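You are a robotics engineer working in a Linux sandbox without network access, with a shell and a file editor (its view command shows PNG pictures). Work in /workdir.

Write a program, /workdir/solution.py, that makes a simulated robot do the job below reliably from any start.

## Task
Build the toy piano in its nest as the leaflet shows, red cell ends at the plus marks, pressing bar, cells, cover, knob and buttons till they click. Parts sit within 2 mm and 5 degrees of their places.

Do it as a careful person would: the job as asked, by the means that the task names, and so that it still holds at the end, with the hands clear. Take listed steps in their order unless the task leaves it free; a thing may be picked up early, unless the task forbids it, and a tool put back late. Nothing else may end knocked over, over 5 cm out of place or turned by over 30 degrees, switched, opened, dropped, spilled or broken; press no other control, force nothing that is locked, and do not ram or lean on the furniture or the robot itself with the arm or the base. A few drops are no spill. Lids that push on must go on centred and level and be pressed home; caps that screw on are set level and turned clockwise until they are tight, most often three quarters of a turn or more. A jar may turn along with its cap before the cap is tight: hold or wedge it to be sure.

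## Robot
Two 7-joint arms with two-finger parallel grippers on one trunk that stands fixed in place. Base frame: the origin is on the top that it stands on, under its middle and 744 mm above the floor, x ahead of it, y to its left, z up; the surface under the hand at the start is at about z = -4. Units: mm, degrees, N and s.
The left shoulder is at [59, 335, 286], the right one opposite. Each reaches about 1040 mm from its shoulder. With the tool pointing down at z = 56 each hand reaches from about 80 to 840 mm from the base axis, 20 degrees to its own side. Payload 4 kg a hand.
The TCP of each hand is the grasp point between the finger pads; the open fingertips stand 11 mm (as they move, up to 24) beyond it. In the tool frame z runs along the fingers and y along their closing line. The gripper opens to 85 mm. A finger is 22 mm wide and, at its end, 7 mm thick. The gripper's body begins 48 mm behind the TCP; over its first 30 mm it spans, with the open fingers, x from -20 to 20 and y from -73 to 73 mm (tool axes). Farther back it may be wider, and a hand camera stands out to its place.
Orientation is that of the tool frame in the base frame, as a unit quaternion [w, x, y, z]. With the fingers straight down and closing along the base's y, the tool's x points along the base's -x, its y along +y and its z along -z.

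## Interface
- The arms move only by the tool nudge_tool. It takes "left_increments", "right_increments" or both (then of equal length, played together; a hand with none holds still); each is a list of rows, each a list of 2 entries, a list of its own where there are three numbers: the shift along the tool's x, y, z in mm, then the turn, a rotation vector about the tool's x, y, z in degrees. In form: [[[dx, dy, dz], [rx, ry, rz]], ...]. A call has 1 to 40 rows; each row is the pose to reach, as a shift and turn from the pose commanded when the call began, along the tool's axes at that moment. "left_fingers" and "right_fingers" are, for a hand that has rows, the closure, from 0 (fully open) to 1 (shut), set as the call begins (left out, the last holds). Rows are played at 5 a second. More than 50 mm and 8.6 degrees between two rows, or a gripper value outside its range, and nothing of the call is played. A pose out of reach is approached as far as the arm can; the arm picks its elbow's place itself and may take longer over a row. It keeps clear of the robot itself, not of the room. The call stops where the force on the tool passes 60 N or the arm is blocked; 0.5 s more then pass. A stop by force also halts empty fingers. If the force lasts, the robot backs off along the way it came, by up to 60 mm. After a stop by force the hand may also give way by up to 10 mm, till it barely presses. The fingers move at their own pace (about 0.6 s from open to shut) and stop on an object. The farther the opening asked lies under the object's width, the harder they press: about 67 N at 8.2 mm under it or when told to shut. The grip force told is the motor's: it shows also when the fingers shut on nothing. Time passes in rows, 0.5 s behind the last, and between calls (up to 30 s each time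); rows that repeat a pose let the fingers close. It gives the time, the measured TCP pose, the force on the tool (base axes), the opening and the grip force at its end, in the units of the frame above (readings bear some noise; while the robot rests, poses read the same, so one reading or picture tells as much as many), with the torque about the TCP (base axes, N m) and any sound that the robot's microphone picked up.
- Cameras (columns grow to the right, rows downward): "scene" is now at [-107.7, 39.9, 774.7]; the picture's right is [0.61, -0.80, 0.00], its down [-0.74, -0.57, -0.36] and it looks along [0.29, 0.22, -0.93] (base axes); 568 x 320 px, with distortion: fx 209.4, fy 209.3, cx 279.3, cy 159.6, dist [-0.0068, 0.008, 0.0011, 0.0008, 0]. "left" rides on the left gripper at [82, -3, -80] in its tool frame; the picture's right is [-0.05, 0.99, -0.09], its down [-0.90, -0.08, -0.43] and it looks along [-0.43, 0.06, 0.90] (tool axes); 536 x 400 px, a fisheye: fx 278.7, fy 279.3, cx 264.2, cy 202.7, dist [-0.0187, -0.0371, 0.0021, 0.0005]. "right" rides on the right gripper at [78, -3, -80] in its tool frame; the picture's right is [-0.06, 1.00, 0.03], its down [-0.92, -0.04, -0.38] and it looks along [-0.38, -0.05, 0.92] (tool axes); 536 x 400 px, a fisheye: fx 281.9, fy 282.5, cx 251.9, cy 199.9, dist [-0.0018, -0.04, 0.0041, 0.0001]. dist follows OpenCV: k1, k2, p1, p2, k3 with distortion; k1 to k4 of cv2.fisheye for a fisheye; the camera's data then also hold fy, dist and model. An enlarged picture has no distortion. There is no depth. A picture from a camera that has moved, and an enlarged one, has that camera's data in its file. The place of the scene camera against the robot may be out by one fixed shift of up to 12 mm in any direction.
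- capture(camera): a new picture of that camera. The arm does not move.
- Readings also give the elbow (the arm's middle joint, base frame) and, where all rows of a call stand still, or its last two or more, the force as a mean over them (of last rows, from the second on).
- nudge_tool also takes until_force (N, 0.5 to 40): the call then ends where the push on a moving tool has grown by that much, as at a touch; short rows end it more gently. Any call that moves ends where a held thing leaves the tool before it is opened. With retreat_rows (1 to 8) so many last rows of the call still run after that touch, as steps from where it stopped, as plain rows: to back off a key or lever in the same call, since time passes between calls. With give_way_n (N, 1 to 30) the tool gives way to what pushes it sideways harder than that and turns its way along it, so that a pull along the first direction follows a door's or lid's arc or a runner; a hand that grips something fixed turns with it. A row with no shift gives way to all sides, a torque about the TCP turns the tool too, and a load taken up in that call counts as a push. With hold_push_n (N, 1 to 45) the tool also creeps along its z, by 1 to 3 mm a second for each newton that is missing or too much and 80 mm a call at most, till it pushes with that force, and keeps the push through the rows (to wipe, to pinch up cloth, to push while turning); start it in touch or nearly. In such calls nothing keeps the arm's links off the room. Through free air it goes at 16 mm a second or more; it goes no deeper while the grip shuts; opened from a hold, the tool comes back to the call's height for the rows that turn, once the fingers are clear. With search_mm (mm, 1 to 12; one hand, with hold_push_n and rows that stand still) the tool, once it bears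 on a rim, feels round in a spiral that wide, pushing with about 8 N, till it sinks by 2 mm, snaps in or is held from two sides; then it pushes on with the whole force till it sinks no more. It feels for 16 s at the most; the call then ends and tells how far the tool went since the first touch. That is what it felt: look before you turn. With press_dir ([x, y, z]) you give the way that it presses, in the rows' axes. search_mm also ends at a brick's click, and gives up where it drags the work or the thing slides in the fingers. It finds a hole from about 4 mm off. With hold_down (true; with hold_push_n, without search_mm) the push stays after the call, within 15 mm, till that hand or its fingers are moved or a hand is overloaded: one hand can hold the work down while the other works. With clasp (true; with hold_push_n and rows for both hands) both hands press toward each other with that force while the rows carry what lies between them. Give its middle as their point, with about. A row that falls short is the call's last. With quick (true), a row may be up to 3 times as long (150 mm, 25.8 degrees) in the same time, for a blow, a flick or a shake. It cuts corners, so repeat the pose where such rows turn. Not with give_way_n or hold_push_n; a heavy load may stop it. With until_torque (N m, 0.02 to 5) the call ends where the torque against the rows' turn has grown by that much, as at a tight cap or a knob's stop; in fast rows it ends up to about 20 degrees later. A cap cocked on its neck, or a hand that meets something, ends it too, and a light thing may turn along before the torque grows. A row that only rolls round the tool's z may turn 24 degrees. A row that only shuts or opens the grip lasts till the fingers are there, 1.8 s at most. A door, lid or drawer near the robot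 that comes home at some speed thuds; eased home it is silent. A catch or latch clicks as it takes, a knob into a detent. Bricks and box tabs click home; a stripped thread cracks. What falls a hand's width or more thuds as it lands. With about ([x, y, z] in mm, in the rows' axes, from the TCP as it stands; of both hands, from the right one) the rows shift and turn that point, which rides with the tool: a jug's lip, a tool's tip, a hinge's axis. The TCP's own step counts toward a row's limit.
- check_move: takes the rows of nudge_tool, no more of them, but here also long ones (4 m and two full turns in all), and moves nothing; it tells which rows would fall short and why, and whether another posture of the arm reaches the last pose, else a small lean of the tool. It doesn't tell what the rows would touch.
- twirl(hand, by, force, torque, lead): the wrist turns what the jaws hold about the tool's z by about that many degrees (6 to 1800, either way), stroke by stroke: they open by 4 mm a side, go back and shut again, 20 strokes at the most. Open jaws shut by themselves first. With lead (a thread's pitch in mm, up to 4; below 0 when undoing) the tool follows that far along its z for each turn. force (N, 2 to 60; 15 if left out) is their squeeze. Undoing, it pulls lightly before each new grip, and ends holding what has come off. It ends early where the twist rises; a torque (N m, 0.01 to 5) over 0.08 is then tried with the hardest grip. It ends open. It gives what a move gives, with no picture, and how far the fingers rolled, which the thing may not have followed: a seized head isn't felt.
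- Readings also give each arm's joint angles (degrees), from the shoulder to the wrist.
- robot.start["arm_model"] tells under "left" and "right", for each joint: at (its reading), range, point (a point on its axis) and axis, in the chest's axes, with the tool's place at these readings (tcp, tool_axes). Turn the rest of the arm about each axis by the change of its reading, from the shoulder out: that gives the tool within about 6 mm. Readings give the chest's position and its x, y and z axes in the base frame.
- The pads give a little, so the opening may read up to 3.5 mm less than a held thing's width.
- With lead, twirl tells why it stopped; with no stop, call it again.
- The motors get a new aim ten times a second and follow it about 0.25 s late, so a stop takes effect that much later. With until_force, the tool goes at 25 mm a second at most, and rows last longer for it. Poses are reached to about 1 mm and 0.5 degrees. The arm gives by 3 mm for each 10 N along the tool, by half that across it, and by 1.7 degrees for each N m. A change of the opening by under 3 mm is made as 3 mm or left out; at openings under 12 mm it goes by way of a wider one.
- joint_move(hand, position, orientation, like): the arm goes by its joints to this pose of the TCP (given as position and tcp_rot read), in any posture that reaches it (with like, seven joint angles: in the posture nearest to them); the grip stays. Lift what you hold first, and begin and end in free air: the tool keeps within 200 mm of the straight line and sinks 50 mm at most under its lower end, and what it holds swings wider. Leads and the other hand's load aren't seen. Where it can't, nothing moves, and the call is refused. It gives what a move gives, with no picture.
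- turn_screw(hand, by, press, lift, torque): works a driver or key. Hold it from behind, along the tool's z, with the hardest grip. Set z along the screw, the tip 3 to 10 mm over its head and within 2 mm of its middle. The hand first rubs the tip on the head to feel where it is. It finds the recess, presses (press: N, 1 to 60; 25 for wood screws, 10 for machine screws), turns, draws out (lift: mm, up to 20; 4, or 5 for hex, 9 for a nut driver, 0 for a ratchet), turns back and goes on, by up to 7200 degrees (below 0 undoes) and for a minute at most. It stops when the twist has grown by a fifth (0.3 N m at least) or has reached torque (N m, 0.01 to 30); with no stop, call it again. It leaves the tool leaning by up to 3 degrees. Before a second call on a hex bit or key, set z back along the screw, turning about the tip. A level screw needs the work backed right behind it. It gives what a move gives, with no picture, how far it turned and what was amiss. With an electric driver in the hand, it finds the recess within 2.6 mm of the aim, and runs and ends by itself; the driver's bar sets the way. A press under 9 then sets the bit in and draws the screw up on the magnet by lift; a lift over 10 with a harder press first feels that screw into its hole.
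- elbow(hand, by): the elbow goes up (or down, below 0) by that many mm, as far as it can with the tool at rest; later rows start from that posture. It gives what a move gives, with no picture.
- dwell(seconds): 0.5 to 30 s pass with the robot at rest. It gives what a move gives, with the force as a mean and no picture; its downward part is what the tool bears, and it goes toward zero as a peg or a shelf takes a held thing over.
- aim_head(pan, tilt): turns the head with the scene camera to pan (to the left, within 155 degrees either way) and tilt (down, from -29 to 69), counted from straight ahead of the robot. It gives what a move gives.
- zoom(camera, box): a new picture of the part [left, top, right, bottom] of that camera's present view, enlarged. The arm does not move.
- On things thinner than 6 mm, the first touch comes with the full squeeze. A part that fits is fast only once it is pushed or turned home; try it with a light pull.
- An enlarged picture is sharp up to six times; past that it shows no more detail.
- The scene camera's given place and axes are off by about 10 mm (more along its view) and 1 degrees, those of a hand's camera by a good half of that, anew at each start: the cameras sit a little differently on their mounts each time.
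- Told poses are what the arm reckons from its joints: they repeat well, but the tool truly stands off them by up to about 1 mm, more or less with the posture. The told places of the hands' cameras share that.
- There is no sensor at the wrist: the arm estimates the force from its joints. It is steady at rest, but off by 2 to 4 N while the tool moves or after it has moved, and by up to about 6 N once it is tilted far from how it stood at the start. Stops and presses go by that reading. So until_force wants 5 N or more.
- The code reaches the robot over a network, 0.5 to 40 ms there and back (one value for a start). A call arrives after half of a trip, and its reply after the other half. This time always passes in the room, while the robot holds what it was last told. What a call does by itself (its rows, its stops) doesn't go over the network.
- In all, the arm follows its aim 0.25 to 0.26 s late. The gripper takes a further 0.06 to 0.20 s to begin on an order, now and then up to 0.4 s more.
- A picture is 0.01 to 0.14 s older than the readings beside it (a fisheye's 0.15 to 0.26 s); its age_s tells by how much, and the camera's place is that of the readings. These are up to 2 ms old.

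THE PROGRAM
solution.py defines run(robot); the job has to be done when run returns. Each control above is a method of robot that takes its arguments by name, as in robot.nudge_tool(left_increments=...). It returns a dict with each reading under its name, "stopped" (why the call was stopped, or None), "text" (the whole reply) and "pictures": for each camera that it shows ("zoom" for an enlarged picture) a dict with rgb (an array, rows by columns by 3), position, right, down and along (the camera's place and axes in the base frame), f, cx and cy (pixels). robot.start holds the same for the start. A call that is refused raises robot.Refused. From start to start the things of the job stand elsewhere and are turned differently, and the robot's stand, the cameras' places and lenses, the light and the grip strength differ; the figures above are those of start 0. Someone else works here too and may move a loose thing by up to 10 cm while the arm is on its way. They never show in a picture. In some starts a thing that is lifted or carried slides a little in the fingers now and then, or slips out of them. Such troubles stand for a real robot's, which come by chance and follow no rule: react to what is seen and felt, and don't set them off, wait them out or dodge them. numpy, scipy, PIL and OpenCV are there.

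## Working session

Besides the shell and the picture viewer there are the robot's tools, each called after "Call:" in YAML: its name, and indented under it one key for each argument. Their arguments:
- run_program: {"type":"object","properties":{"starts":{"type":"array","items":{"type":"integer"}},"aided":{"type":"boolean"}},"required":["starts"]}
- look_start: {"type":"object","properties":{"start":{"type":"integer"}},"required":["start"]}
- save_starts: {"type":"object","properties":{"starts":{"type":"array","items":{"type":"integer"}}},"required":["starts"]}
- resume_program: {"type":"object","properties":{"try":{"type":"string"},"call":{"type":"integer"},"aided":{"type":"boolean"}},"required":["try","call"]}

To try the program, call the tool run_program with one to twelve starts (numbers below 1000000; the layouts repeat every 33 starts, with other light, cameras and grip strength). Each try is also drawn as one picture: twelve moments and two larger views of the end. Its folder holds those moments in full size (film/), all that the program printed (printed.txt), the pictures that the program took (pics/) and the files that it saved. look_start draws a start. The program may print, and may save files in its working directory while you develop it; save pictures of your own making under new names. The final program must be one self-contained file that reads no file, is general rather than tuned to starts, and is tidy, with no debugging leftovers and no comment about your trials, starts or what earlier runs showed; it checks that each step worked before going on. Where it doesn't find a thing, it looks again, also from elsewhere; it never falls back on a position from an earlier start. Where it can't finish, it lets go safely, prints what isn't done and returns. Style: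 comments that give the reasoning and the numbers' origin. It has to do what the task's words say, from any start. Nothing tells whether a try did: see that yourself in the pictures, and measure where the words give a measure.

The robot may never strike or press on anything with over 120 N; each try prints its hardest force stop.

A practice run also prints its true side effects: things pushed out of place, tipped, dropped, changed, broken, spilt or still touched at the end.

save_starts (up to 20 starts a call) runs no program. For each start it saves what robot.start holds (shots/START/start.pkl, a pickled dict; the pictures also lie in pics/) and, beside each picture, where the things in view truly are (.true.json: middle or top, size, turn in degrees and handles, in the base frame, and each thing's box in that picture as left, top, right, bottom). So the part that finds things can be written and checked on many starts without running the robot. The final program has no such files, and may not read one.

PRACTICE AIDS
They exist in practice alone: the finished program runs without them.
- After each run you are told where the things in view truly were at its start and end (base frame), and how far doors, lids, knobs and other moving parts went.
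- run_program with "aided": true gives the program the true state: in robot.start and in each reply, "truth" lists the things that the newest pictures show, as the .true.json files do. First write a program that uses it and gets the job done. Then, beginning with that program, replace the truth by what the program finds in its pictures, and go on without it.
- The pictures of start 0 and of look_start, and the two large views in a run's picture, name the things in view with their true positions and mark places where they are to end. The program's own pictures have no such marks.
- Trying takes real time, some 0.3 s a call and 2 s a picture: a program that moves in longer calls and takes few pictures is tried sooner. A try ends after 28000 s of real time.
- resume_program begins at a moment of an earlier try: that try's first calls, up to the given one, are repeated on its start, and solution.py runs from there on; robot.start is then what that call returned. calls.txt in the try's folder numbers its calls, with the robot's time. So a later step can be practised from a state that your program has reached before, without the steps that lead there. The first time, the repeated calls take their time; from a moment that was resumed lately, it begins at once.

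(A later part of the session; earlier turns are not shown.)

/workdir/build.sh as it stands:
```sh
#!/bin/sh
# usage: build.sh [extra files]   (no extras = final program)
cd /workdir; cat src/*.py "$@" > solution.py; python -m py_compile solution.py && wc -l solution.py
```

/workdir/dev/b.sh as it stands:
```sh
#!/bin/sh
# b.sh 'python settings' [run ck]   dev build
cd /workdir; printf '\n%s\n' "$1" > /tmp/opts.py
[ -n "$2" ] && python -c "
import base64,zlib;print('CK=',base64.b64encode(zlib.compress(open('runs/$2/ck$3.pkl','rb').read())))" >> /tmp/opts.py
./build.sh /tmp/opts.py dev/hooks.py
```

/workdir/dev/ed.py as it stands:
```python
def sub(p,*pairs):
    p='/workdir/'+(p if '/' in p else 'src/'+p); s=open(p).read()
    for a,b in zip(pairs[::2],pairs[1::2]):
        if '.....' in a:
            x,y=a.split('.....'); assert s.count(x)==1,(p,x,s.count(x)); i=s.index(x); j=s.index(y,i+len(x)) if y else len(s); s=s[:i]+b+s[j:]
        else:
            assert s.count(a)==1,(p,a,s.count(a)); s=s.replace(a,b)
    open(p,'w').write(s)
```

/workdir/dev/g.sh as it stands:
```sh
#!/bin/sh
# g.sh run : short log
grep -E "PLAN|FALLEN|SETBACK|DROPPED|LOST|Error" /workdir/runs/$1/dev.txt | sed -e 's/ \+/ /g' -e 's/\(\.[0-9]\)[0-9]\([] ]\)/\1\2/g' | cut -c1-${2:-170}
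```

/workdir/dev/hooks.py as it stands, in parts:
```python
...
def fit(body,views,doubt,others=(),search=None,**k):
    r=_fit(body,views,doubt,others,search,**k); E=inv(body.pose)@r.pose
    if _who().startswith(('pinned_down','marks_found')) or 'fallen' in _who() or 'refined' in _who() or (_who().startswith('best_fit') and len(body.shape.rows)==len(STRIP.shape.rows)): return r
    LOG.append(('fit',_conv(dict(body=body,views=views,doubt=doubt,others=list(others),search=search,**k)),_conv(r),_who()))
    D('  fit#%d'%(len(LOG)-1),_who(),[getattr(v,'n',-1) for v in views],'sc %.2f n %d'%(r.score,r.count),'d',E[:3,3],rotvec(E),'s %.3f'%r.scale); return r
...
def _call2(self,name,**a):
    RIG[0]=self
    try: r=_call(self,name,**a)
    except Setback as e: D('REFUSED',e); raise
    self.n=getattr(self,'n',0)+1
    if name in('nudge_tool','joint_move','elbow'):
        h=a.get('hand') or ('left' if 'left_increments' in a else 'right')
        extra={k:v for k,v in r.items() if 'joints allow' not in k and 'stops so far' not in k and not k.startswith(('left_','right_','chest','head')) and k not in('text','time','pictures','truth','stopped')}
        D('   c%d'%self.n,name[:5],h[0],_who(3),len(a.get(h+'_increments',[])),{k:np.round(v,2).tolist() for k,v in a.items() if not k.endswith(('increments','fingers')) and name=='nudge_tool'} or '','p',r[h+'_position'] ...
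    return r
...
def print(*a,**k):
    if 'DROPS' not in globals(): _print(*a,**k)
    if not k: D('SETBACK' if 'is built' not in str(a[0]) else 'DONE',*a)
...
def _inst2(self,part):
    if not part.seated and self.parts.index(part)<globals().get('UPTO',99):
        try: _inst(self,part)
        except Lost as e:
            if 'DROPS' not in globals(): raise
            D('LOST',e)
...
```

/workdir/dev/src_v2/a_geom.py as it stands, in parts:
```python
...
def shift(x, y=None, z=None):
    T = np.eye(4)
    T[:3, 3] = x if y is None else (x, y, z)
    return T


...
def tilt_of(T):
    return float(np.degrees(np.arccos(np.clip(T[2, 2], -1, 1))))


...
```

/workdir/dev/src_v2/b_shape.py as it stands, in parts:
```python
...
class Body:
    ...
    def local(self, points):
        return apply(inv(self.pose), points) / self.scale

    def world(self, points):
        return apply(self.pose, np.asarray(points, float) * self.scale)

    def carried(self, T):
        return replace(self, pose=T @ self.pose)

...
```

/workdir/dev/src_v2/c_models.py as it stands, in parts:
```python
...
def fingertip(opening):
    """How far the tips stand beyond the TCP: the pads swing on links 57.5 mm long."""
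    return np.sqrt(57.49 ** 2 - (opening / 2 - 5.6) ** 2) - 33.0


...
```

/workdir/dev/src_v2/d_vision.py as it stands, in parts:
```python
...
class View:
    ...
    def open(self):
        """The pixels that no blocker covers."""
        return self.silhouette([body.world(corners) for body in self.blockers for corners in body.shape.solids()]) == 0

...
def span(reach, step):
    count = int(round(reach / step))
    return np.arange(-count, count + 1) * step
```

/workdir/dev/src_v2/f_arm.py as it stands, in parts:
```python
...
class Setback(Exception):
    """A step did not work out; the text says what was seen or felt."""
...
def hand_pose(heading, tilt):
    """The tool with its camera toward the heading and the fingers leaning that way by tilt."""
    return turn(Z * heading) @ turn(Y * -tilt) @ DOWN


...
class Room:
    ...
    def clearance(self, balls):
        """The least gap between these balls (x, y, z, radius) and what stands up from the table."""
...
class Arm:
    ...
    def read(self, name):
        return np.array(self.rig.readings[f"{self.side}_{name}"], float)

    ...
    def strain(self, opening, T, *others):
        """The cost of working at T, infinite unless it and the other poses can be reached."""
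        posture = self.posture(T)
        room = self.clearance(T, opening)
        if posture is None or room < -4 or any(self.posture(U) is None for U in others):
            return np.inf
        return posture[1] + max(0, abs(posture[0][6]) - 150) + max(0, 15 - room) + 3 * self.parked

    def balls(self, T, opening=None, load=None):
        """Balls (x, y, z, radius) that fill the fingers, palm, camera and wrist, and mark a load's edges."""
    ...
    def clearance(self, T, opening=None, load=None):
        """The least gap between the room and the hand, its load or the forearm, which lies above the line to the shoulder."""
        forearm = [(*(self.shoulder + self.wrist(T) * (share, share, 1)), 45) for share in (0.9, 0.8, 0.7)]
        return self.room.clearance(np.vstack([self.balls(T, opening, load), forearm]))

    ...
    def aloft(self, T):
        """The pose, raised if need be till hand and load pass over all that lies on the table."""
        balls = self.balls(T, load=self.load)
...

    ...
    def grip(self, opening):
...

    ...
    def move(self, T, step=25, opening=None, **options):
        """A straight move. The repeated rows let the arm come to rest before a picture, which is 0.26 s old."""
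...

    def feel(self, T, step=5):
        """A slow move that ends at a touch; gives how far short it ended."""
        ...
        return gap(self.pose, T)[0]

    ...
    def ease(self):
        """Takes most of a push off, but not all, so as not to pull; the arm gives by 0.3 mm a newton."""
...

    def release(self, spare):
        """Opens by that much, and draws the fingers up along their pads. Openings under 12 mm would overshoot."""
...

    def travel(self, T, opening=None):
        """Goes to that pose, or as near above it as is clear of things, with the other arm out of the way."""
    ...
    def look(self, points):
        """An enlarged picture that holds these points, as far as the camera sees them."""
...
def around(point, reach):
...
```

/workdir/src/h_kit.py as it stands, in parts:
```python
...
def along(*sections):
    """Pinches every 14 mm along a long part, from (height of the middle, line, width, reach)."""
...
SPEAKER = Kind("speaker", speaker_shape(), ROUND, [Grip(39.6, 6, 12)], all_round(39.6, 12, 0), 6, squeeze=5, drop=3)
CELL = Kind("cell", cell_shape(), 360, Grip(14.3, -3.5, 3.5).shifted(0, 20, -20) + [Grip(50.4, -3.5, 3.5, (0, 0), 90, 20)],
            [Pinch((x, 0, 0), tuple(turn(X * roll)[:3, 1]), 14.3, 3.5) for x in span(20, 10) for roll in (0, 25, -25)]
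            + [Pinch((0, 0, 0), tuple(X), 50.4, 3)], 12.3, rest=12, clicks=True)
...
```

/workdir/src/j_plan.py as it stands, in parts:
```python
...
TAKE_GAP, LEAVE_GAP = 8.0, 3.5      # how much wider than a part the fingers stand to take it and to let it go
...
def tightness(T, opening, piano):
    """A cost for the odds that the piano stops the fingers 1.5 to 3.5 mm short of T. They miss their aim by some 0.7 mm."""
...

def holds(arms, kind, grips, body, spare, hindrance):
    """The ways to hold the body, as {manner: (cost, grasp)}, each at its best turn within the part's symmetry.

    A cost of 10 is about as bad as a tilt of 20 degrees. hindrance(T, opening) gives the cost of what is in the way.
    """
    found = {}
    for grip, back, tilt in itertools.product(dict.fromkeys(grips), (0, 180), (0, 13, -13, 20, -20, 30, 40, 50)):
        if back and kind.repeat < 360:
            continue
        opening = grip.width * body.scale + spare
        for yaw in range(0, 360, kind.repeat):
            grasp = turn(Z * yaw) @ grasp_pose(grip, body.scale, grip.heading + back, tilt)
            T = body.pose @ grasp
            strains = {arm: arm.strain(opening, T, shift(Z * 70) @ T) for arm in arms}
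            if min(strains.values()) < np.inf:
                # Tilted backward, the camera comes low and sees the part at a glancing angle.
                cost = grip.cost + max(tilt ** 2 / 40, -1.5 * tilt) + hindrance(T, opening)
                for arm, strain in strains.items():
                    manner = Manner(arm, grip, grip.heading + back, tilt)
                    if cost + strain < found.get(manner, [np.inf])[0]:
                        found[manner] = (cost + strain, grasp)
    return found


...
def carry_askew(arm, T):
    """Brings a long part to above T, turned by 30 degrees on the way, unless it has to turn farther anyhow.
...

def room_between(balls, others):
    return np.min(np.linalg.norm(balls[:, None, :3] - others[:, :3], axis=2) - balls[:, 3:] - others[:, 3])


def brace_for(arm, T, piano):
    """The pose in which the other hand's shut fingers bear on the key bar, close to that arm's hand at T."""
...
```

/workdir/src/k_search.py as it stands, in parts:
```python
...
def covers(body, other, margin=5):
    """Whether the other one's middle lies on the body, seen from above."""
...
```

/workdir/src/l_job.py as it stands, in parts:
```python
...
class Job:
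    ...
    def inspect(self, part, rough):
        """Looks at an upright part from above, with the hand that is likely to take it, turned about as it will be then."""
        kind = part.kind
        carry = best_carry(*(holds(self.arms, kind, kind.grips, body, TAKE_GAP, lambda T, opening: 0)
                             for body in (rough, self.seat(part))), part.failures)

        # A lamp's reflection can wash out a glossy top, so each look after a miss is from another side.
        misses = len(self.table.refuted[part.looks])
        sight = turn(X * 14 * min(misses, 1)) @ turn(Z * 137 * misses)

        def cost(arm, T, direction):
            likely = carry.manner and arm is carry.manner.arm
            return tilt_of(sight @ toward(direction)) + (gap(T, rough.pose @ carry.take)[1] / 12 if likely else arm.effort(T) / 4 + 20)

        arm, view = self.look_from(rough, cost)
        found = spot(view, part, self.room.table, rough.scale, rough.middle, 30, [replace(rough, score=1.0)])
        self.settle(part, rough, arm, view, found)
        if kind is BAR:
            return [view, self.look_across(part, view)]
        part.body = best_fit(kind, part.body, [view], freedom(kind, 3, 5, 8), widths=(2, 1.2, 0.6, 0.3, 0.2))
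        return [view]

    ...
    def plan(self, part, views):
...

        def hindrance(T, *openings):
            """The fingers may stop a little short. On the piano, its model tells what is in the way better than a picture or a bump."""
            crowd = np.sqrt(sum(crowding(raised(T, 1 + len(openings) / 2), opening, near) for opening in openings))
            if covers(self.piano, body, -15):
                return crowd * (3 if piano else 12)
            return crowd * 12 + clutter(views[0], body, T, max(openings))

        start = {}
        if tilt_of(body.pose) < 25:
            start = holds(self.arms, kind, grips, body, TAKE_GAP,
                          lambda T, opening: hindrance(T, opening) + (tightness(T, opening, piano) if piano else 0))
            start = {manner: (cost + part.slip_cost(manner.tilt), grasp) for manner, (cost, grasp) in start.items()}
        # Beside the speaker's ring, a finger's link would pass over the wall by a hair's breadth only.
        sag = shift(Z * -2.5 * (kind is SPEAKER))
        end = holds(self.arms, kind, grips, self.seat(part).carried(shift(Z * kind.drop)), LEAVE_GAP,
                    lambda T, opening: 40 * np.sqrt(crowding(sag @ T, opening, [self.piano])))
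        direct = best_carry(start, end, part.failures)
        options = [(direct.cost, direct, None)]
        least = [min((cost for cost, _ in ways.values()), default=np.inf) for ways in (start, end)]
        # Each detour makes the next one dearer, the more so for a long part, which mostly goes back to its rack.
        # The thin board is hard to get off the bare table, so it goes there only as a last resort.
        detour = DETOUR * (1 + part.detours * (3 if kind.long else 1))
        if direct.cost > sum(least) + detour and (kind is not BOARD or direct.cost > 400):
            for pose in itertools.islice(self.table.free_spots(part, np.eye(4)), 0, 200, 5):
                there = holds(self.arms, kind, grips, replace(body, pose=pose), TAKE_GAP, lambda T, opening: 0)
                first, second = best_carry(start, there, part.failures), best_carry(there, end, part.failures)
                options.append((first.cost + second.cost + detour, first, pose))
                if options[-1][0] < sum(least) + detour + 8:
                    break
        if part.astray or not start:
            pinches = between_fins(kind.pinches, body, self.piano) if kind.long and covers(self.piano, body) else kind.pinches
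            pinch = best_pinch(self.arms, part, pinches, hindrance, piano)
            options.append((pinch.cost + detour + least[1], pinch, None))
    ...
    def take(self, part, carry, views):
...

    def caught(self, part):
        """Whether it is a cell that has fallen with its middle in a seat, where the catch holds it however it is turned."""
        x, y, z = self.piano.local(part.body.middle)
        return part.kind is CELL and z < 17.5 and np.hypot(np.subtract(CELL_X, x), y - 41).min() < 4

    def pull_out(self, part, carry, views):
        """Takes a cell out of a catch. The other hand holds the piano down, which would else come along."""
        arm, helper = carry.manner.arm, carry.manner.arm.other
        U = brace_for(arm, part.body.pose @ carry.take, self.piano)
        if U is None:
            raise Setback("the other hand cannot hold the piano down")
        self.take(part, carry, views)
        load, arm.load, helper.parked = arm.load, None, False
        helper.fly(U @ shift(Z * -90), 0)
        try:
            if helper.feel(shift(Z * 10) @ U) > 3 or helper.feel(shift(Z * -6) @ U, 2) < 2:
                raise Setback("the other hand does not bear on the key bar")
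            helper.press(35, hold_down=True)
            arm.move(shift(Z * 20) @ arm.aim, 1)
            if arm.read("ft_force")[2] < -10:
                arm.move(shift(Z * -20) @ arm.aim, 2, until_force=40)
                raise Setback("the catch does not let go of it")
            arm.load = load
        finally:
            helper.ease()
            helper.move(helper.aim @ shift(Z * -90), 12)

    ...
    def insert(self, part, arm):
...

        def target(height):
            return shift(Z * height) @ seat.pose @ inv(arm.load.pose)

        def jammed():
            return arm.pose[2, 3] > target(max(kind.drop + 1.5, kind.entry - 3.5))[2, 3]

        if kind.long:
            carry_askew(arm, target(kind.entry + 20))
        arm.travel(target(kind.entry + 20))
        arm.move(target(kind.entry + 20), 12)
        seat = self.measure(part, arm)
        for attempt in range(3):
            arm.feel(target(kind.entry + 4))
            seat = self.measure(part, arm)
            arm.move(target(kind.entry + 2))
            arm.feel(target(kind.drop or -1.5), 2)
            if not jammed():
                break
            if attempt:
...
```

Call:
resume_program:
  try: "058_start269"
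  call: 486
  aided: true

```text
start 269: the program ran to its end; ended at 974 s after 47 calls; force stops 0; side effects: piano cell is still touched; picture: runs/061_start269/film.png
truly, at the start (base frame, mm): contact board middle [510.0, 309.0, 13.0], turned 74.0 degrees; dome strip middle [560.0, 297.0, 14.0], turned -105.0 degrees; red piano key middle [569.0, 519.0, 10.0], turned -132.0 degrees; orange piano key middle [188.0, 508.0, 6.0], turned 152.0 degrees; yellow piano key middle [721.0, 536.0, 6.0], turned -155.0 degrees; green piano key middle [552.0, 795.0, 6.0], turned 70.0 degrees; teal piano key middle [408.0, 576.0, 10.0], turned 179.0 degrees; blue piano key middle [568.0, 627.0, 10.0], turned 64.0 degrees; purple piano key middle [467.0, 726.0, 10.0], turned 146.0 degrees; pink piano key middle [622.0, 682.0, 10.0], turned -122.0 degrees; large speaker middle [259.0, -29.0, 5.0], turned 126.0 degrees; key bar middle [611.0, 300.0, 16.0], turned 75.0 degrees; dry cell middle [429.0, 122.0, 11.0], turned -88.0 degrees; dry cell middle [303.0, 107.0, 6.0], turned 76.0 degrees; dry cell middle [363.0, -35.0, 11.0], turned 93.0 degrees; piano cover middle [173.0, 90.0, 21.0], turned -102.0 degrees
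truly, at the end (base frame, mm): contact board middle [337.0, 360.0, 12.0], turned -104.0 degrees; dome strip middle [337.0, 360.0, 17.0], turned 76.0 degrees; red piano key middle [385.0, 444.0, 28.0], turned -104.0 degrees; orange piano key middle [379.0, 418.0, 28.0], turned -104.0 degrees; yellow piano key middle [372.0, 392.0, 28.0], turned -104.0 degrees; green piano key middle [366.0, 366.0, 28.0], turned -104.0 degrees; teal piano key middle [359.0, 340.0, 28.0], turned -104.0 degrees; blue piano key middle [353.0, 315.0, 28.0], turned -104.0 degrees; purple piano key middle [346.0, 289.0, 28.0], turned -104.0 degrees; pink piano key middle [339.0, 263.0, 28.0], turned -104.0 degrees; large speaker middle [462.0, 422.0, 15.0], turned -22.0 degrees; key bar middle [403.0, 343.0, 38.0], turned 76.0 degrees; dry cell middle [437.0, 317.0, 23.0], turned -20.0 degrees; dry cell middle [303.0, 107.0, 6.0], turned 76.0 degrees; dry cell middle [363.0, -35.0, 11.0], turned 93.0 degrees; piano cover middle [173.0, 90.0, 21.0], turned -102.0 degrees
cell 1: the right hand has no free way
numpy._core._exceptions._UFuncOutputCastingError: Cannot cast ufunc 'multiply' output from dtype('float64') to dtype('bool') with casting rule 'same_kind'
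```

```bash
cd /workdir && r=$(ls runs | tail -1); dev/g.sh $r | head -12; grep -E "pull_out" runs/$r/dev.txt | grep -v "fit#" | sed -e 's/q \[[^]]*\]//' -e 's/ \+/ /g' | cut -c1-210 | head -24
```

```text
 886.3 FALLEN #4 cell 1 [2, 1, 0] sc 0.7 n 685 [435.5 316.2 23.3] up [-0.3 -0. 0.9] cpu 2 [([437.0, 317.0, 23.0], 82)]
 886.3 PLAN cell 1 [435.5 316.2 23.3] tilt 18 left Grip [0 0] 14.3 0 13 18 sp8 loc [19. 41. 15.] yaw 85 sl 2 lean 0 
 903.5 SETBACK cell 1: the right hand has no free way
 929.9 FALLEN #13 cell 1 [6, 5, 4] sc 0.7 n 686 [435.5 315.5 23.5] up [-0.3 0. 0.9] cpu 2 [([437.0, 316.0, 23.0], 82)]
 929.9 PLAN cell 1 [435.5 315.5 23.5] tilt 19 left Grip [0 0] 14.3 0 20 36 sp8 loc [20. 41. 15.] yaw 85 sl 4 lean -0 
numpy._core._exceptions._UFuncOutputCastingError: Cannot cast ufunc 'multiply' output from dtype('float64') to dtype('bool') with casting rule 'same_kind'
 895.5 c497 elbow l travel<take<pull_out 0 p [439.8, 314.2, 90.2] F [2.7, -2.9, -0.2] o 21.5 0.0 {'left hand out of reach, approached as far as the arm can': 'row 1'}
 898.6 view 3 left take<pull_out<advance
 939.4 view 7 left take<pull_out<advance
 950.0 c524 nudge r fly<pull_out<advance 17 p [358.0, -587.6, 253.8] F [-1.4, -1.6, -2.9] o 0.0 46.3 
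 954.5 c525 nudge r fly<pull_out<advance 16 p [568.9, -153.4, 178.4] F [0.0, -0.3, -1.3] o 0.0 45.9 
 959.0 c526 nudge r fly<pull_out<advance 16 p [313.6, 262.4, 121.2] F [1.1, -0.7, -2.8] o 0.0 46.3 
 963.3 c527 nudge r move<feel<pull_out 19 {'until_force': 8} p [376.5, 283.3, 74.5] F [0.9, -1.3, 1.3] o 0.0 46.2 
 965.9 c528 nudge r move<feel<pull_out 11 {'until_force': 8} p [377.0, 284.2, 65.2] F [0.2, -1.8, 1.7] o 0.0 46.6 STOP stopped in row 10 (right hand): the force on the tool changed by as much as was asked; the 
 968.7 c530 nudge r move<ease<pull_out 3 p [378.5, 286.9, 64.5] F [-2.0, -6.9, 23.7] o 0.0 74.7 
 969.9 c531 nudge r move<ease<pull_out 3 p [378.6, 287.0, 64.7] F [0.3, -3.4, 15.6] o 0.0 74.9 
 971.0 c532 nudge r move<ease<pull_out 3 p [378.6, 287.0, 64.7] F [1.0, -2.2, 12.7] o 0.0 74.8 
 973.5 c533 nudge r move<pull_out<advance 10 p [312.3, 260.8, 111.9] F [-2.6, 0.1, -2.2] o 0.0 46.7 
 (self.pull_out if self.caught(part) else self.take)(part, carry, views)
 File "solution.py", line 2556, in pull_out
```

```bash
cd /workdir && python - <<'E'
exec(open('/workdir/dev/ed.py').read())
sub('dev/hooks.py',"{k:np.round(v,2).tolist() for k,v in a.items()","{k:np.round(np.float64(v),2).tolist() for k,v in a.items()")
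sub('j_plan.py','''def brace_for(arm, T, piano):.....def meeting''','''def braces(arm, T, piano):
    """Poses in which the other hand's shut fingers bear on the key bar, the closest to that arm's hand at T first."""
    helper, options = arm.other, []
    taken = np.vstack([arm.balls(U, 30) for U in (T, shift(Z * 25) @ T)])
    for x, heading, tilt in itertools.product(span(100, 20), range(0, 360, 20), (20, 35, 50)):
        U = shift(piano.world((x, 0, 33.6))) @ hand_pose(heading, tilt) @ shift(10, 0, -fingertip(0))
        way = (U, U @ shift(Z * -90))
        # Each hand comes from its own side.
        if U[1, 2] * arm.sign > 0.25 and all(room_between(taken, helper.balls(V, 0)) > 8 for V in way):
            options.append((gap(U, T)[0] + tilt / 2 + sum(helper.strain(0, V) for V in way), U))
    return [U for cost, U in sorted(options, key=lambda option: option[0]) if cost < np.inf]


''')
sub('l_job.py','''        U = brace_for(.....        try:''','''        self.take(part, carry, views)
        load, arm.load, helper.parked = arm.load, None, False
        for U in braces(arm, arm.pose, self.piano):
            with suppress(Setback):
                helper.fly(U @ shift(Z * -90), 0)
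                break
        else:
            raise Setback("the other hand cannot hold the piano down")
''')
E
dev/b.sh 'UPTO=13' 058_start269 486
```

```text
2984 solution.py
```

Call:
resume_program:
  try: "058_start269"
  call: 486
  aided: true

```text
start 269: the program ran to its end; ended at 1089 s after 108 calls; force stops 0; side effects: none; picture: runs/062_start269/film.png
truly, at the start (base frame, mm): contact board middle [510.0, 309.0, 13.0], turned 74.0 degrees; dome strip middle [560.0, 297.0, 14.0], turned -105.0 degrees; red piano key middle [569.0, 519.0, 10.0], turned -132.0 degrees; orange piano key middle [188.0, 508.0, 6.0], turned 152.0 degrees; yellow piano key middle [721.0, 536.0, 6.0], turned -155.0 degrees; green piano key middle [552.0, 795.0, 6.0], turned 70.0 degrees; teal piano key middle [408.0, 576.0, 10.0], turned 179.0 degrees; blue piano key middle [568.0, 627.0, 10.0], turned 64.0 degrees; purple piano key middle [467.0, 726.0, 10.0], turned 146.0 degrees; pink piano key middle [622.0, 682.0, 10.0], turned -122.0 degrees; large speaker middle [259.0, -29.0, 5.0], turned 126.0 degrees; key bar middle [611.0, 300.0, 16.0], turned 75.0 degrees; dry cell middle [429.0, 122.0, 11.0], turned -88.0 degrees; dry cell middle [303.0, 107.0, 6.0], turned 76.0 degrees; dry cell middle [363.0, -35.0, 11.0], turned 93.0 degrees; piano cover middle [173.0, 90.0, 21.0], turned -102.0 degrees
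truly, at the end (base frame, mm): contact board middle [337.0, 360.0, 12.0], turned -104.0 degrees; dome strip middle [337.0, 360.0, 17.0], turned 76.0 degrees; red piano key middle [385.0, 444.0, 28.0], turned -105.0 degrees; orange piano key middle [379.0, 418.0, 28.0], turned -104.0 degrees; yellow piano key middle [372.0, 392.0, 28.0], turned -104.0 degrees; green piano key middle [366.0, 366.0, 28.0], turned -104.0 degrees; teal piano key middle [359.0, 341.0, 28.0], turned -104.0 degrees; blue piano key middle [353.0, 315.0, 28.0], turned -104.0 degrees; purple piano key middle [346.0, 289.0, 28.0], turned -104.0 degrees; pink piano key middle [340.0, 263.0, 28.0], turned -104.0 degrees; large speaker middle [462.0, 422.0, 15.0], turned -23.0 degrees; key bar middle [403.0, 343.0, 38.0], turned 76.0 degrees; dry cell middle [450.0, 367.0, 20.0], turned -105.0 degrees; dry cell middle [303.0, 107.0, 6.0], turned 76.0 degrees; dry cell middle [363.0, -35.0, 11.0], turned 93.0 degrees; piano cover middle [173.0, 90.0, 21.0], turned -102.0 degrees
cell 1: it slipped out of the fingers
cell 1: it is not where it was thought to be
All parts are fitted, but these do not look right: cover, purple knob, red button, yellow button, green button.
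```

```bash
cd /workdir && r=$(ls runs | tail -1); dev/g.sh $r | head -12; grep -E "pull_out" runs/$r/dev.txt | grep -v "fit#" | sed -e 's/q \[[^]]*\]//' -e 's/ \+/ /g' | cut -c1-210 | head -24
```

```text
 886.3 FALLEN #4 cell 1 [2, 1, 0] sc 0.8 n 690 [435.6 316.1 23.5] up [-0.3 0. 0.9] cpu 2 [([437.0, 317.0, 23.0], 82)]
 886.3 PLAN cell 1 [435.6 316.1 23.5] tilt 19 left Grip [0 0] 14.3 0 13 18 sp8 loc [19. 41. 15.] yaw 85 sl 2 lean -0 
 949.5 SETBACK cell 1: it slipped out of the fingers
 977.2 FALLEN #13 cell 1 [6, 5, 4] sc 0.0 n 411 [447.9 360.9 11.3] up [ 0.1 -0. 0.9] cpu 1 [([436.0, 316.0, 23.0], 84)]
 977.2 SETBACK cell 1: it is not where it was thought to be
 999.1 FALLEN #18 cell 1 [10, 9, 8] sc 0.8 n 683 [435.2 315.5 22.3] up [-0.3 0. 0.9] cpu 2 [([436.0, 316.0, 23.0], 84)]
 999.1 PLAN cell 1 [435.2 315.5 22.3] tilt 19 left Grip [0 0] 14.3 0 20 36 sp8 loc [20. 41. 14.] yaw 85 sl 4 lean -0 
1083.0 SETBACK All parts are fitted, but these do not look right: cover, purple knob, red button, yellow button, green button.
 895.5 c497 elbow l travel<take<pull_out 0 p [440.2, 314.6, 90.4] F [2.3, -2.9, -0.2] o 21.5 0.0 {'left hand out of reach, approached as far as the arm can': 'row 1'}
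 898.5 view 3 left take<pull_out<advance
 908.7 c504 nudge r fly<pull_out<advance 17 p [371.9, -568.4, 253.0] F [-0.2, -4.2, -3.6] o 0.0 68.1 
 912.5 c505 nudge r fly<pull_out<advance 16 p [539.5, -102.8, 177.4] F [-0.3, -1.9, -1.6] o 0.0 67.6 
 916.2 c506 nudge r fly<pull_out<advance 16 p [326.9, 235.4, 123.4] F [-1.6, -2.3, -1.6] o 0.0 67.2 
 920.5 c507 nudge r move<feel<pull_out 19 {'until_force': 8.0} p [379.2, 280.2, 74.0] F [1.0, -0.9, -1.7] o 0.0 67.2 
 922.9 c508 nudge r move<feel<pull_out 10 {'until_force': 8.0} p [379.4, 280.5, 64.9] F [1.2, -1.8, -0.7] o 0.0 67.6 STOP stopped in row 9 (right hand): the force on the tool changed by as much as was asked; th
 924.6 c509 nudge r press<pull_out<advance 6 {'hold_push_n': 35.0, 'press_dir': [-0.77, 0.0, 0.64], 'hold_down': 1.0} p [381.5, 284.5, 64.3] F [-6.0, -12.1, 34.1] o 0.0 74.9 
 927.4 c510 nudge l move<pull_out<advance 23 p [440.8, 314.7, 58.1] F [2.9, -2.5, 0.5] o 4.8 0.0 STOP stopped in row 13 (left hand): the held thing left the tool; the commanded pose is now the measured one {'st
 928.5 c511 nudge r move<ease<pull_out 3 p [381.7, 284.8, 64.5] F [-2.2, -6.5, 23.7] o 0.0 75.2 
 929.7 c512 nudge r move<ease<pull_out 3 p [381.8, 284.9, 64.6] F [-1.8, -4.3, 18.1] o 0.0 75.1 
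 930.8 c513 nudge r move<ease<pull_out 3 p [381.9, 284.9, 64.7] F [-0.7, -2.6, 14.1] o 0.0 74.6 
 933.3 c514 nudge r move<pull_out<advance 10 p [326.8, 236.2, 109.8] F [1.4, -1.1, -1.5] o 0.0 67.0 
1008.8 view 11 left take<pull_out<advance
1017.6 c549 nudge r fly<pull_out<advance 16 p [339.2, -592.3, 257.8] F [0.2, -1.7, -1.8] o 0.0 67.6 
1022.1 c550 nudge r fly<pull_out<advance 16 p [560.1, -171.0, 182.6] F [0.4, -3.0, -2.1] o 0.0 67.7 
1026.6 c551 nudge r fly<pull_out<advance 16 p [308.1, 242.2, 119.2] F [-0.7, -1.0, -1.2] o 0.0 66.7 
1030.9 c552 nudge r move<feel<pull_out 19 {'until_force': 8.0} p [372.7, 265.1, 74.7] F [-1.3, 0.8, -2.3] o 0.0 67.3 
1033.3 c553 nudge r move<feel<pull_out 11 {'until_force': 8.0} p [372.6, 265.6, 65.2] F [-0.5, -0.8, 0.1] o 0.0 74.7 STOP stopped in row 10 (right hand): the force on the tool changed by as much as was asked; t
1035.1 c554 nudge r press<pull_out<advance 6 {'hold_push_n': 35.0, 'press_dir': [-0.77, -0.0, 0.64], 'hold_down': 1.0} p [374.0, 268.4, 64.3] F [-7.3, -11.9, 34.7] o 0.0 74.5 
1040.2 c555 nudge l move<pull_out<advance 23 p [437.8, 315.1, 65.6] F [-0.6, -2.9, 0.8] o 13.2 57.5 
1041.3 c556 nudge r move<ease<pull_out 3 p [374.2, 268.5, 64.5] F [-3.9, -6.2, 23.5] o 0.0 74.3 
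1042.4 c557 nudge r move<ease<pull_out 3 p [374.4, 268.5, 64.7] F [-1.4, -2.5, 14.8] o 0.0 74.5 
1043.5 c558 nudge r move<ease<pull_out 3 p [374.4, 268.5, 64.7] F [-0.6, -1.3, 11.9] o 0.0 74.4 
```

```bash
cd /workdir && python - <<'E'
exec(open('/workdir/dev/ed.py').read())
sub('l_job.py','''            if arm.read("ft_force")[2] < -10:
                arm.move(shift(Z * -20) @ arm.aim, 2, until_force=40)
''','''            if not arm.holding or arm.read("ft_force")[2] < -10:
                arm.release(LEAVE_GAP)
''')
sub('dev/hooks.py',"if 'DROPS' not in globals(): raise","if 'GOON' not in globals(): raise")
E
cat > dev/g.sh <<'E'
#!/bin/sh
# g.sh run : short log
grep -E "PLAN|SETBACK|DROPPED|LOST|Error${3:+|FALLEN}" /workdir/runs/$1/dev.txt | sed -e 's/ \+/ /g' -e 's/\(\.[0-9]\)[0-9]\([] ]\)/\1\2/g' -e 's/\(PLAN [^[]*\)\[[^]]*\]/\1/' | grep -v "it slipped out" | cut -c1-${2:-130}
E
dev/b.sh 'UPTO=15; DROPS=["cell"]; NDROP=2; SHARE=(0.85,1.0)' 053_start266 526
```

```text
2984 solution.py
```

Call:
resume_program:
  try: "053_start266"
  call: 526
  aided: true

```text
start 266: the program ran to its end; ended at 1788 s after 331 calls; force stops 1, the hardest at 60 N; side effects: none; picture: runs/063_start266/film.png
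truly, at the start (base frame, mm): contact board middle [419.0, -106.0, 10.0], turned -86.0 degrees; dome strip middle [473.0, -110.0, 11.0], turned -94.0 degrees; red piano key middle [222.0, 404.0, 3.0], turned 110.0 degrees; orange piano key middle [333.0, 257.0, 6.0], turned 100.0 degrees; yellow piano key middle [268.0, 195.0, 6.0], turned 106.0 degrees; green piano key middle [431.0, 260.0, 6.0], turned 8.0 degrees; teal piano key middle [344.0, 131.0, 6.0], turned -109.0 degrees; blue piano key middle [587.0, 209.0, 3.0], turned 154.0 degrees; purple piano key middle [396.0, 380.0, 6.0], turned -79.0 degrees; pink piano key middle [182.0, 128.0, 3.0], turned 23.0 degrees; large speaker middle [445.0, -556.0, 2.0], turned 63.0 degrees; key bar middle [512.0, -128.0, 13.0], turned 79.0 degrees; dry cell middle [358.0, -311.0, 12.0], turned 87.0 degrees; dry cell middle [353.0, -397.0, 12.0], turned 87.0 degrees; dry cell middle [275.0, -543.0, 3.0], turned -38.0 degrees; piano cover middle [182.0, -415.0, 19.0], turned -97.0 degrees
truly, at the end (base frame, mm): contact board middle [240.0, -93.0, 11.0], turned -94.0 degrees; dome strip middle [240.0, -93.0, 16.0], turned 86.0 degrees; red piano key middle [273.0, 1.0, 29.0], turned -94.0 degrees; orange piano key middle [271.0, -26.0, 29.0], turned -94.0 degrees; yellow piano key middle [269.0, -54.0, 29.0], turned -94.0 degrees; green piano key middle [268.0, -81.0, 29.0], turned -94.0 degrees; teal piano key middle [266.0, -108.0, 29.0], turned -94.0 degrees; blue piano key middle [264.0, -135.0, 29.0], turned -94.0 degrees; purple piano key middle [261.0, -163.0, 29.0], turned -94.0 degrees; pink piano key middle [260.0, -190.0, 29.0], turned -94.0 degrees; large speaker middle [354.0, -7.0, 21.0], turned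 9.0 degrees; key bar middle [309.0, -97.0, 41.0], turned 86.0 degrees; dry cell middle [358.0, -311.0, 12.0], turned 87.0 degrees; dry cell middle [353.0, -397.0, 12.0], turned 87.0 degrees; dry cell middle [380.0, -20.0, 26.0], turned -94.0 degrees; piano cover middle [182.0, -415.0, 19.0], turned -97.0 degrees
```

```bash
cd /workdir && dev/g.sh $(ls runs | tail -1) | head -50; dev/b.sh 'UPTO=15; DROPS=["cell"]; NDROP=2; SHARE=(0.85,1.0)' 053_start274 427
```

```text
1022.6 PLAN cell 1  tilt 1 right Grip [0 0] 14.3 0 0 10 sp8 loc [456. 6. -3.] yaw 57 sl -0 lean -0 
1040.0 DROPPED cell 1
1073.4 PLAN cell 1  tilt 1 right Pinch [-10 0 0] 14.3 -90 0 116 sp4 loc [14. 50. 7.] yaw 126 sl -0 lean 0 
1092.5 SETBACK cell 1: the fingers closed to 0.0 mm with 80 N on a part 14.0 mm wide
1114.2 PLAN cell 1  tilt 0 right Pinch [0 0 0] 14.3 -90 0 62 sp4 loc [12. 50. 8.] yaw 128 sl -6 lean 0 
1159.8 PLAN cell 1  tilt 0 right Pinch [-20 0 0] 14.3 -90 0 152 sp4 loc [13. 51. 8.] yaw 128 sl 6 lean 0 
1207.9 PLAN cell 1  tilt 0 left Grip [0 0] 14.3 0 13 280 sp8 loc [14. 51. 9.] yaw 128 sl 2 lean 0 
1242.8 SETBACK cell 1: the fingers closed to 1.3 mm with 9 N on a part 14.0 mm wide
1272.8 PLAN cell 1  tilt 0 left Pinch [-10 0 0] 14.3 90 0 52 sp4 loc [13. 50. 8.] yaw 127 sl 1 lean -0 
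1341.9 PLAN cell 1  tilt 0 left Grip [0 0] 14.3 0 0 44 sp8 loc [-256. 17. -1.] yaw 95 sl -0 lean 0 
1360.5 DROPPED cell 1
1389.4 PLAN cell 1  tilt 11 left Grip [-20 0] 14.3 0 13 134 sp8 loc [-86. 68. 11.] yaw -1 sl 2 lean -0 
1450.4 PLAN cell 1  tilt 9 left Grip [0 0] 14.3 180 0 24 sp8 loc [-84. 73. 21.] yaw 0 sl -0 lean -0 
1463.8 SETBACK cell 1: the fingers met something beside it
1476.0 PLAN cell 1  tilt 10 right Grip [0 0] 14.3 180 0 69 sp8 loc [-84. 74. 20.] yaw 1 sl -0 lean -0 
1500.6 SETBACK cell 1: the fingers met something beside it
1522.4 PLAN cell 1  tilt 7 left Grip [0 0] 14.3 180 13 96 sp8 loc [-83. 73. 20.] yaw 0 sl 2 lean -0 
1545.9 SETBACK cell 1: the fingers met something beside it
1557.8 PLAN cell 1  tilt 9 right Grip [0 0] 14.3 180 13 114 sp8 loc [-84. 73. 20.] yaw 0 sl 2 lean -0 
1584.6 SETBACK cell 1: the fingers met something beside it
1610.2 PLAN cell 1  tilt 7 right Grip [0 0] 14.3 0 13 136 sp8 loc [-84. 73. 20.] yaw 0 sl 2 lean -0 
1623.8 SETBACK cell 1: the fingers met something beside it
1653.7 PLAN cell 1  tilt 7 left Grip [0 0] 14.3 0 20 152 sp8 loc [-84. 73. 19.] yaw 0 sl 4 lean -0 
1684.5 SETBACK cell 1: the fingers met something beside it
1706.4 PLAN cell 1  tilt 9 left Grip [0 0] 14.3 180 20 150 sp8 loc [-84. 73. 21.] yaw -1 sl 4 lean -0 
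1762.8 PLAN cell 1  tilt 14 left Grip [0 0] 14.3 0 0 76 sp8 loc [-86. 75. 21.] yaw 2 sl -0 lean -0 
1778.4 SETBACK cell 1: the fingers met something beside it
1780.8 SETBACK Stopped, as the cell 1 could not be fitted. Not fitted: cell 1, cell 2, cell 3, cover, purple knob, red button, yel
2984 solution.py
```

Call:
resume_program:
  try: "053_start274"
  call: 427
  aided: true

```text
start 274: the program ran to its end; ended at 1997 s after 548 calls; force stops 0; side effects: none; picture: runs/064_start274/film.png
truly, at the start (base frame, mm): contact board middle [467.0, 197.0, 7.0], turned 84.0 degrees; dome strip middle [520.0, 191.0, 8.0], turned -98.0 degrees; red piano key middle [347.0, 537.0, 3.0], turned -89.0 degrees; orange piano key middle [516.0, 440.0, 3.0], turned 66.0 degrees; yellow piano key middle [351.0, 613.0, 3.0], turned -124.0 degrees; green piano key middle [533.0, 599.0, 3.0], turned -129.0 degrees; teal piano key middle [656.0, 457.0, -1.0], turned -4.0 degrees; blue piano key middle [156.0, 379.0, -1.0], turned 17.0 degrees; purple piano key middle [658.0, 678.0, -1.0], turned 80.0 degrees; pink piano key middle [248.0, 622.0, -1.0], turned -15.0 degrees; large speaker middle [497.0, -200.0, -1.0], turned -128.0 degrees; key bar middle [557.0, 197.0, 10.0], turned 85.0 degrees; dry cell middle [378.0, 30.0, -1.0], turned -91.0 degrees; dry cell middle [383.0, -66.0, 5.0], turned -24.0 degrees; dry cell middle [395.0, -251.0, 5.0], turned -139.0 degrees; piano cover middle [199.0, -72.0, 15.0], turned -123.0 degrees
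truly, at the end (base frame, mm): contact board middle [283.0, 224.0, 6.0], turned 82.0 degrees; dome strip middle [283.0, 224.0, 11.0], turned -97.0 degrees; red piano key middle [321.0, 312.0, 22.0], turned -97.0 degrees; orange piano key middle [318.0, 286.0, 22.0], turned -98.0 degrees; yellow piano key middle [314.0, 259.0, 22.0], turned -97.0 degrees; green piano key middle [311.0, 233.0, 22.0], turned -97.0 degrees; teal piano key middle [307.0, 207.0, 22.0], turned -98.0 degrees; blue piano key middle [304.0, 181.0, 22.0], turned -98.0 degrees; purple piano key middle [301.0, 154.0, 22.0], turned -97.0 degrees; pink piano key middle [297.0, 128.0, 22.0], turned -98.0 degrees; large speaker middle [399.0, 300.0, 9.0], turned 88.0 degrees; key bar middle [351.0, 214.0, 31.0], turned -98.0 degrees; dry cell middle [387.0, 192.0, 14.0], turned -98.0 degrees; dry cell middle [394.0, 243.0, 13.0], turned -98.0 degrees; dry cell middle [380.0, 142.0, 14.0], turned -98.0 degrees; piano cover middle [199.0, -72.0, 15.0], turned -123.0 degrees
```

```bash
cd /workdir && dev/g.sh $(ls runs | tail -1) | head -50
```

```text
 736.5 PLAN cell 1  tilt 0 left Grip [0 0] 14.3 0 0 26 sp8 loc [480. 113. 2.] yaw -42 sl -0 lean 0 
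 753.6 DROPPED cell 1
 769.8 SETBACK cell 1: it is not where it was thought to be
 788.8 PLAN cell 1  tilt 0 left Pinch [0 0 0] 50.4 90 0 0 sp8 loc [289. 74. 2.] yaw 74 sl -0 lean -0 
 847.9 PLAN cell 1  tilt 0 right Grip [0 0] 14.3 180 0 0 sp8 loc [279. 21. -5.] yaw -23 sl -0 lean 0 
 871.0 DROPPED cell 1
 894.2 PLAN cell 1  tilt 31 right Pinch [0 0 0] 14.3 90 0 0 sp8 loc [18. 41. 16.] yaw 122 sl -0 lean -0 
 976.7 PLAN cell 1  tilt 0 left Grip [0 0] 14.3 180 20 56 sp8 loc [249. 17. -5.] yaw -52 sl 4 lean 0 
1030.2 PLAN cell 2  tilt 1 left Grip [0 0] 14.3 0 0 0 sp8 loc [188. 55. -3.] yaw 7 sl -0 lean 0 
1043.9 DROPPED cell 2
1060.9 PLAN cell 2  tilt 0 left Pinch [10 0 0] 14.3 90 0 119 sp4 loc [65. 51. 8.] yaw -49 sl 1 lean -0 
1139.7 PLAN cell 2  tilt 0 right Grip [0 0] 14.3 0 0 6 sp8 loc [223. 39. -6.] yaw 158 sl -0 lean 0 
1163.7 DROPPED cell 2
1188.0 SETBACK cell 2: it is not where it was thought to be
1227.3 PLAN cell 2  tilt 0 right Grip [0 0] 14.3 180 13 292 sp8 loc [71. 47. 8.] yaw 61 sl 2 lean 0 
1269.4 SETBACK cell 2: the fingers met something beside it
1314.2 PLAN cell 2  tilt 0 left Grip [0 0] 14.3 180 13 341 sp8 loc [71. 47. 7.] yaw 61 sl 2 lean -0 
1335.4 SETBACK cell 2: the fingers met something beside it
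1364.2 PLAN cell 2  tilt 0 right Grip [0 0] 14.3 180 20 362 sp8 loc [71. 47. 7.] yaw 61 sl 4 lean 0 
1403.5 SETBACK cell 2: the fingers met something beside it
1445.2 PLAN cell 2  tilt 0 left Grip [0 0] 14.3 180 0 386 sp8 loc [71. 47. 7.] yaw 61 sl -0 lean 0 
1467.6 SETBACK cell 2: the fingers met something beside it
1496.6 PLAN cell 2  tilt 0 left Pinch [0 0 0] 50.4 90 0 308 sp8 loc [71. 47. 7.] yaw 61 sl 6 lean -0 
1519.8 SETBACK cell 2: the fingers met something beside it
1547.6 PLAN cell 2  tilt 0 right Grip [0 0] 14.3 180 0 406 sp8 loc [72. 47. 7.] yaw 61 sl -0 lean 0 
1585.0 SETBACK cell 2: the fingers met something beside it
1626.7 PLAN cell 2  tilt 1 left Pinch [20 0 0] 14.3 -90 0 315 sp8 loc [72. 47. 7.] yaw 62 sl -0 lean -0 
1652.5 SETBACK cell 2: the fingers met something beside it
1677.2 PLAN cell 2  tilt 0 right Grip [0 0] 14.3 180 20 433 sp8 loc [72. 47. 7.] yaw 61 sl 4 lean -0 
1763.9 PLAN cell 3  tilt 0 left Grip [0 0] 14.3 0 0 0 sp8 loc [-17. 180. 1.] yaw 155 sl -0 lean -0 
1782.3 DROPPED cell 3
1810.6 SETBACK cell 3: it is not where it was thought to be
1837.0 PLAN cell 3  tilt 13 left Pinch [0 0 0] 50.4 -90 0 88 sp8 loc [ 70. 163. 7.] yaw 165 sl -0 lean 5 
1877.6 PLAN cell 3  tilt 0 left Grip [0 0] 14.3 180 0 8 sp8 loc [223. 41. -4.] yaw 157 sl -0 lean 0 
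1897.8 DROPPED cell 3
1914.3 SETBACK cell 3: it is not where it was thought to be
1938.8 PLAN cell 3  tilt 1 right Grip [0 0] 14.3 180 0 6 sp8 loc [180. 59. -4.] yaw -168 sl -0 lean -0 
1987.0 SETBACK All parts are fitted, but these do not look right: cover, purple knob, red button, yellow button, green button.
```

```bash
cd /workdir && python - <<'E'
import glob,re,collections
c=collections.Counter(); n=0
for d in sorted(glob.glob('runs/0*')):
    k=int(d[5:8])
    if k in (33,34,35,36,37,39,46,47,49,52):
        try: t=open(d+'/printed.txt').read()
        except: continue
        n+=1
        for m in re.finditer(r'^(.*?): it slipped',t,re.M):
            w=m[1].split(); c['cell' if w[0]=='cell' else w[-1]]+=1
print(n,c)
E
awk '$1>=1389 && $1<=1440' runs/063_start266/dev.txt | grep -v "fit#\|spot\|view" | sed -e 's/q \[[^]]*\]//' -e 's/ \+/ /g' | cut -c1-150 | head -24
```

```text
80 Counter({'cell': 17, 'strip': 14, 'board': 11, 'button': 9, 'key': 6, 'speaker': 4, 'bar': 3, 'cover': 3, 'knob': 1})
1389.4 c688 nudge l fly<travel<look_from 11 p [296.6, -40.4, 142.3] F [-1.1, 0.5, -0.4] o 84.8 0.1 
1389.4 FALLEN #63 cell 1 [28, 27, 26] sc 0.69 n 241 [373.98 -17.87 17.44] up [-0.19 0. 0.98] cpu 2 [([374.0, -19.0, 17.0], 129)]
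1389.4 PLAN cell 1 [373.98 -17.87 17.44] tilt 11 left Grip [-20 0] 14.3 0 13 134 sp8 loc [-86. 68. 11.] yaw -1 sl 2 lean -0 
1404.4 c690 nudge l fly<travel<take 16 p [375.7, -1.2, 88.7] F [-0.3, 0.4, 0.4] o 21.6 0.1 
1406.0 c691 elbow l travel<take<advance 0 p [376.1, -0.5, 88.6] F [0.3, 0.5, 0.7] o 21.6 0.3 {'left hand out of reach, approached as far as the arm ca
1407.2 c692 nudge l move<fly<travel 3 p [376.2, -0.5, 88.5] F [0.2, 0.5, 0.7] o 21.6 0.5 
1409.1 c693 nudge l move<feel<take 7 {'until_force': 8.0} p [376.1, 0.4, 66.3] F [-0.5, 0.7, 1.5] o 21.6 0.0 
1411.1 c695 nudge l move<feel<take 7 {'until_force': 8.0} p [375.6, -0.1, 52.8] F [0.1, 0.4, 0.2] o 21.6 0.0 
1412.8 c696 nudge l move<feel<take 6 {'until_force': 8.0} p [376.1, -0.8, 43.0] F [-2.0, 1.1, 5.8] o 21.6 0.1 
1413.9 c697 nudge l move<take<advance 3 p [376.1, -1.0, 43.0] F [-1.5, 1.5, 9.3] o 21.6 0.8 
1419.8 c698 nudge l grip<close_on<take 3 p [375.8, -0.3, 43.0] F [-2.4, 1.3, 9.9] o 16.1 90.8 
1423.0 c699 nudge l fly<travel<insert 13 p [345.8, -41.2, 87.0] F [-0.2, 0.1, -0.4] o 5.2 0.3 
1423.0 SETBACK cell 1: it slipped out of the fingers
1424.3 c700 nudge l grip<release<let_go 3 p [345.8, -41.2, 87.0] F [-0.1, 0.1, -0.4] o 12.5 0.0 
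1425.6 c701 nudge l release<let_go<install 4 p [346.0, -41.0, 112.7] F [-0.1, -0.3, 0.8] o 12.5 0.4 
1425.6 TRY ck701 cell 1 astray
1430.6 c702 nudge l fly<travel<look_from 18 p [452.8, -68.1, 98.0] F [-0.1, 0.3, 0.7] o 85.3 0.0 
1432.9 c703 elbow l travel<look_from<examine 0 p [453.0, -68.3, 98.5] F [0.9, 1.3, -0.1] o 85.3 0.1 {'left hand out of reach, approached as far as the
1434.0 c704 nudge l move<fly<travel 3 p [454.4, -68.3, 99.4] F [0.5, 2.1, 0.5] o 85.3 0.1 
1437.7 c706 nudge l fly<travel<look_from 15 p [308.5, -52.3, 99.7] F [1.8, 0.0, -0.7] o 85.3 0.0 
```

```bash
cd /workdir && python - <<'E'
exec(open('/workdir/dev/ed.py').read())
sub('j_plan.py','''def room_between(''','''def carry_round(arm, T, piano):
    """Brings a part that belongs in the piano's back half to behind T, round the piano.

    Should it fall, it then does not come to lie among the cells' clips, where the fingers hardly fit.
    """
    here, there = piano.local(arm.aim[:3, 3]), piano.local(T[:3, 3])
    for x in (np.clip(here[0], -160, 160), there[0]):
        U = arm.aloft(shift(piano.world((x, 108, there[2])) - T[:3, 3]) @ T)
        if arm.strain(arm.opening, U) < 40 and arm.clearance(U, load=arm.load) > 10:
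            arm.travel(U)


def room_between(''')
sub('h_kit.py','for x in span(20, 10) for roll','for x in span(24, 12) for roll')
sub('l_job.py','''            carry_askew(arm, target(kind.entry + 20))
''','''            carry_askew(arm, target(kind.entry + 20))
        if kind in (SPEAKER, CELL) and not covers(self.piano, part.body, -20):
            carry_round(arm, target(kind.entry + 20), self.piano)
''',
'''        start = {}
        if tilt_of.....            start = {manner''','''        def hindrance_at_start(T, width, opening):
            return hindrance(T, opening) + (max(tightness(T, width, piano), tightness(T, opening, piano)) if piano else 0)

        start = {}
        if tilt_of(body.pose) < 25:
            start = holds(self.arms, kind, grips, body, TAKE_GAP, hindrance_at_start)
''',
'lambda T, opening: 40 *','lambda T, width, opening: 40 *',
'body, TAKE_GAP, lambda T, opening: 0)\n                             for body in','body, TAKE_GAP) for body in',
'pose=pose), TAKE_GAP, lambda T, opening: 0)','pose=pose), TAKE_GAP)',
'''    def caught(self, part):''','''    def try_lift(self, part, arm):
        """Lifts a part off the piano by 9 mm, and lets go again if that comes along: the fingers may have got one of its walls too."""
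        def piano_from(expected):
            load = arm.load.carried(arm.pose)
            expected = replace(expected, pivot=inv(expected.pose) @ shift(load.middle))
            return fit(expected, [arm.look(around(load.middle, 60))], (0.5, 0.5, 0.5, 0, 0, 0, 0), [load], widths=(0.8, 0.5))

        before, grasp = piano_from(self.piano), arm.pose
        arm.ease()
        arm.move(shift(Z * 9) @ arm.aim, 3)
        stayed, risen = piano_from(before), piano_from(before.carried(arm.pose @ inv(grasp)))
        if risen.score > stayed.score + 0.1 and stayed.score < 0.8 * before.score:
            arm.feel(grasp, 3)
            arm.release(LEAVE_GAP)
            part.dropped = True
            raise Setback("the piano comes up with it")

    def caught(self, part):''',
'''        (self.pull_out if self.caught(part) else self.take)(part, carry, views)
''','''        self.take(part, carry, views)
        if self.caught(part):
            self.pull_out(arm)
        elif covers(self.piano, part.body, -10):
            self.try_lift(part, arm)
''',
'''    def pull_out(self, part, carry, views):.....        load, arm.load''','''    def pull_out(self, arm):
        """Draws the held cell out of a catch. The other hand holds the piano down, which would else come along."""
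        helper = arm.other
''')
E
grep TRY runs/063_start266/dev.txt | sed -n '2,3p;8,9p'; dev/b.sh 'UPTO=13' 063_start266 $(grep TRY runs/063_start266/dev.txt | sed -n 8p | sed 's/.*ck\([0-9]*\).*/\1/')
```

```text
1044.1 TRY ck541 cell 1 astray
1095.5 TRY ck562 cell 1 astray
1364.6 TRY ck678 cell 1 astray
1425.6 TRY ck701 cell 1 astray
3019 solution.py
```

```bash
cd /workdir && python - <<'E'
exec(open('/workdir/dev/ed.py').read())
sub('j_plan.py','def holds(arms, kind, grips, body, spare, hindrance):','def holds(arms, kind, grips, body, spare, hindrance=lambda T, width, opening: 0):',
'hindrance(T, opening) gives the cost of what is in the way.','hindrance gives the cost of what is in the way of the fingers.',
'        opening = grip.width * body.scale + spare\n','        width, opening = grip.width * body.scale, grip.width * body.scale + spare\n',
'-1.5 * tilt) + hindrance(T, opening)','-1.5 * tilt) + hindrance(T, width, opening)')
E
dev/b.sh 'UPTO=13' 063_start266 678
```

```text
3019 solution.py
```

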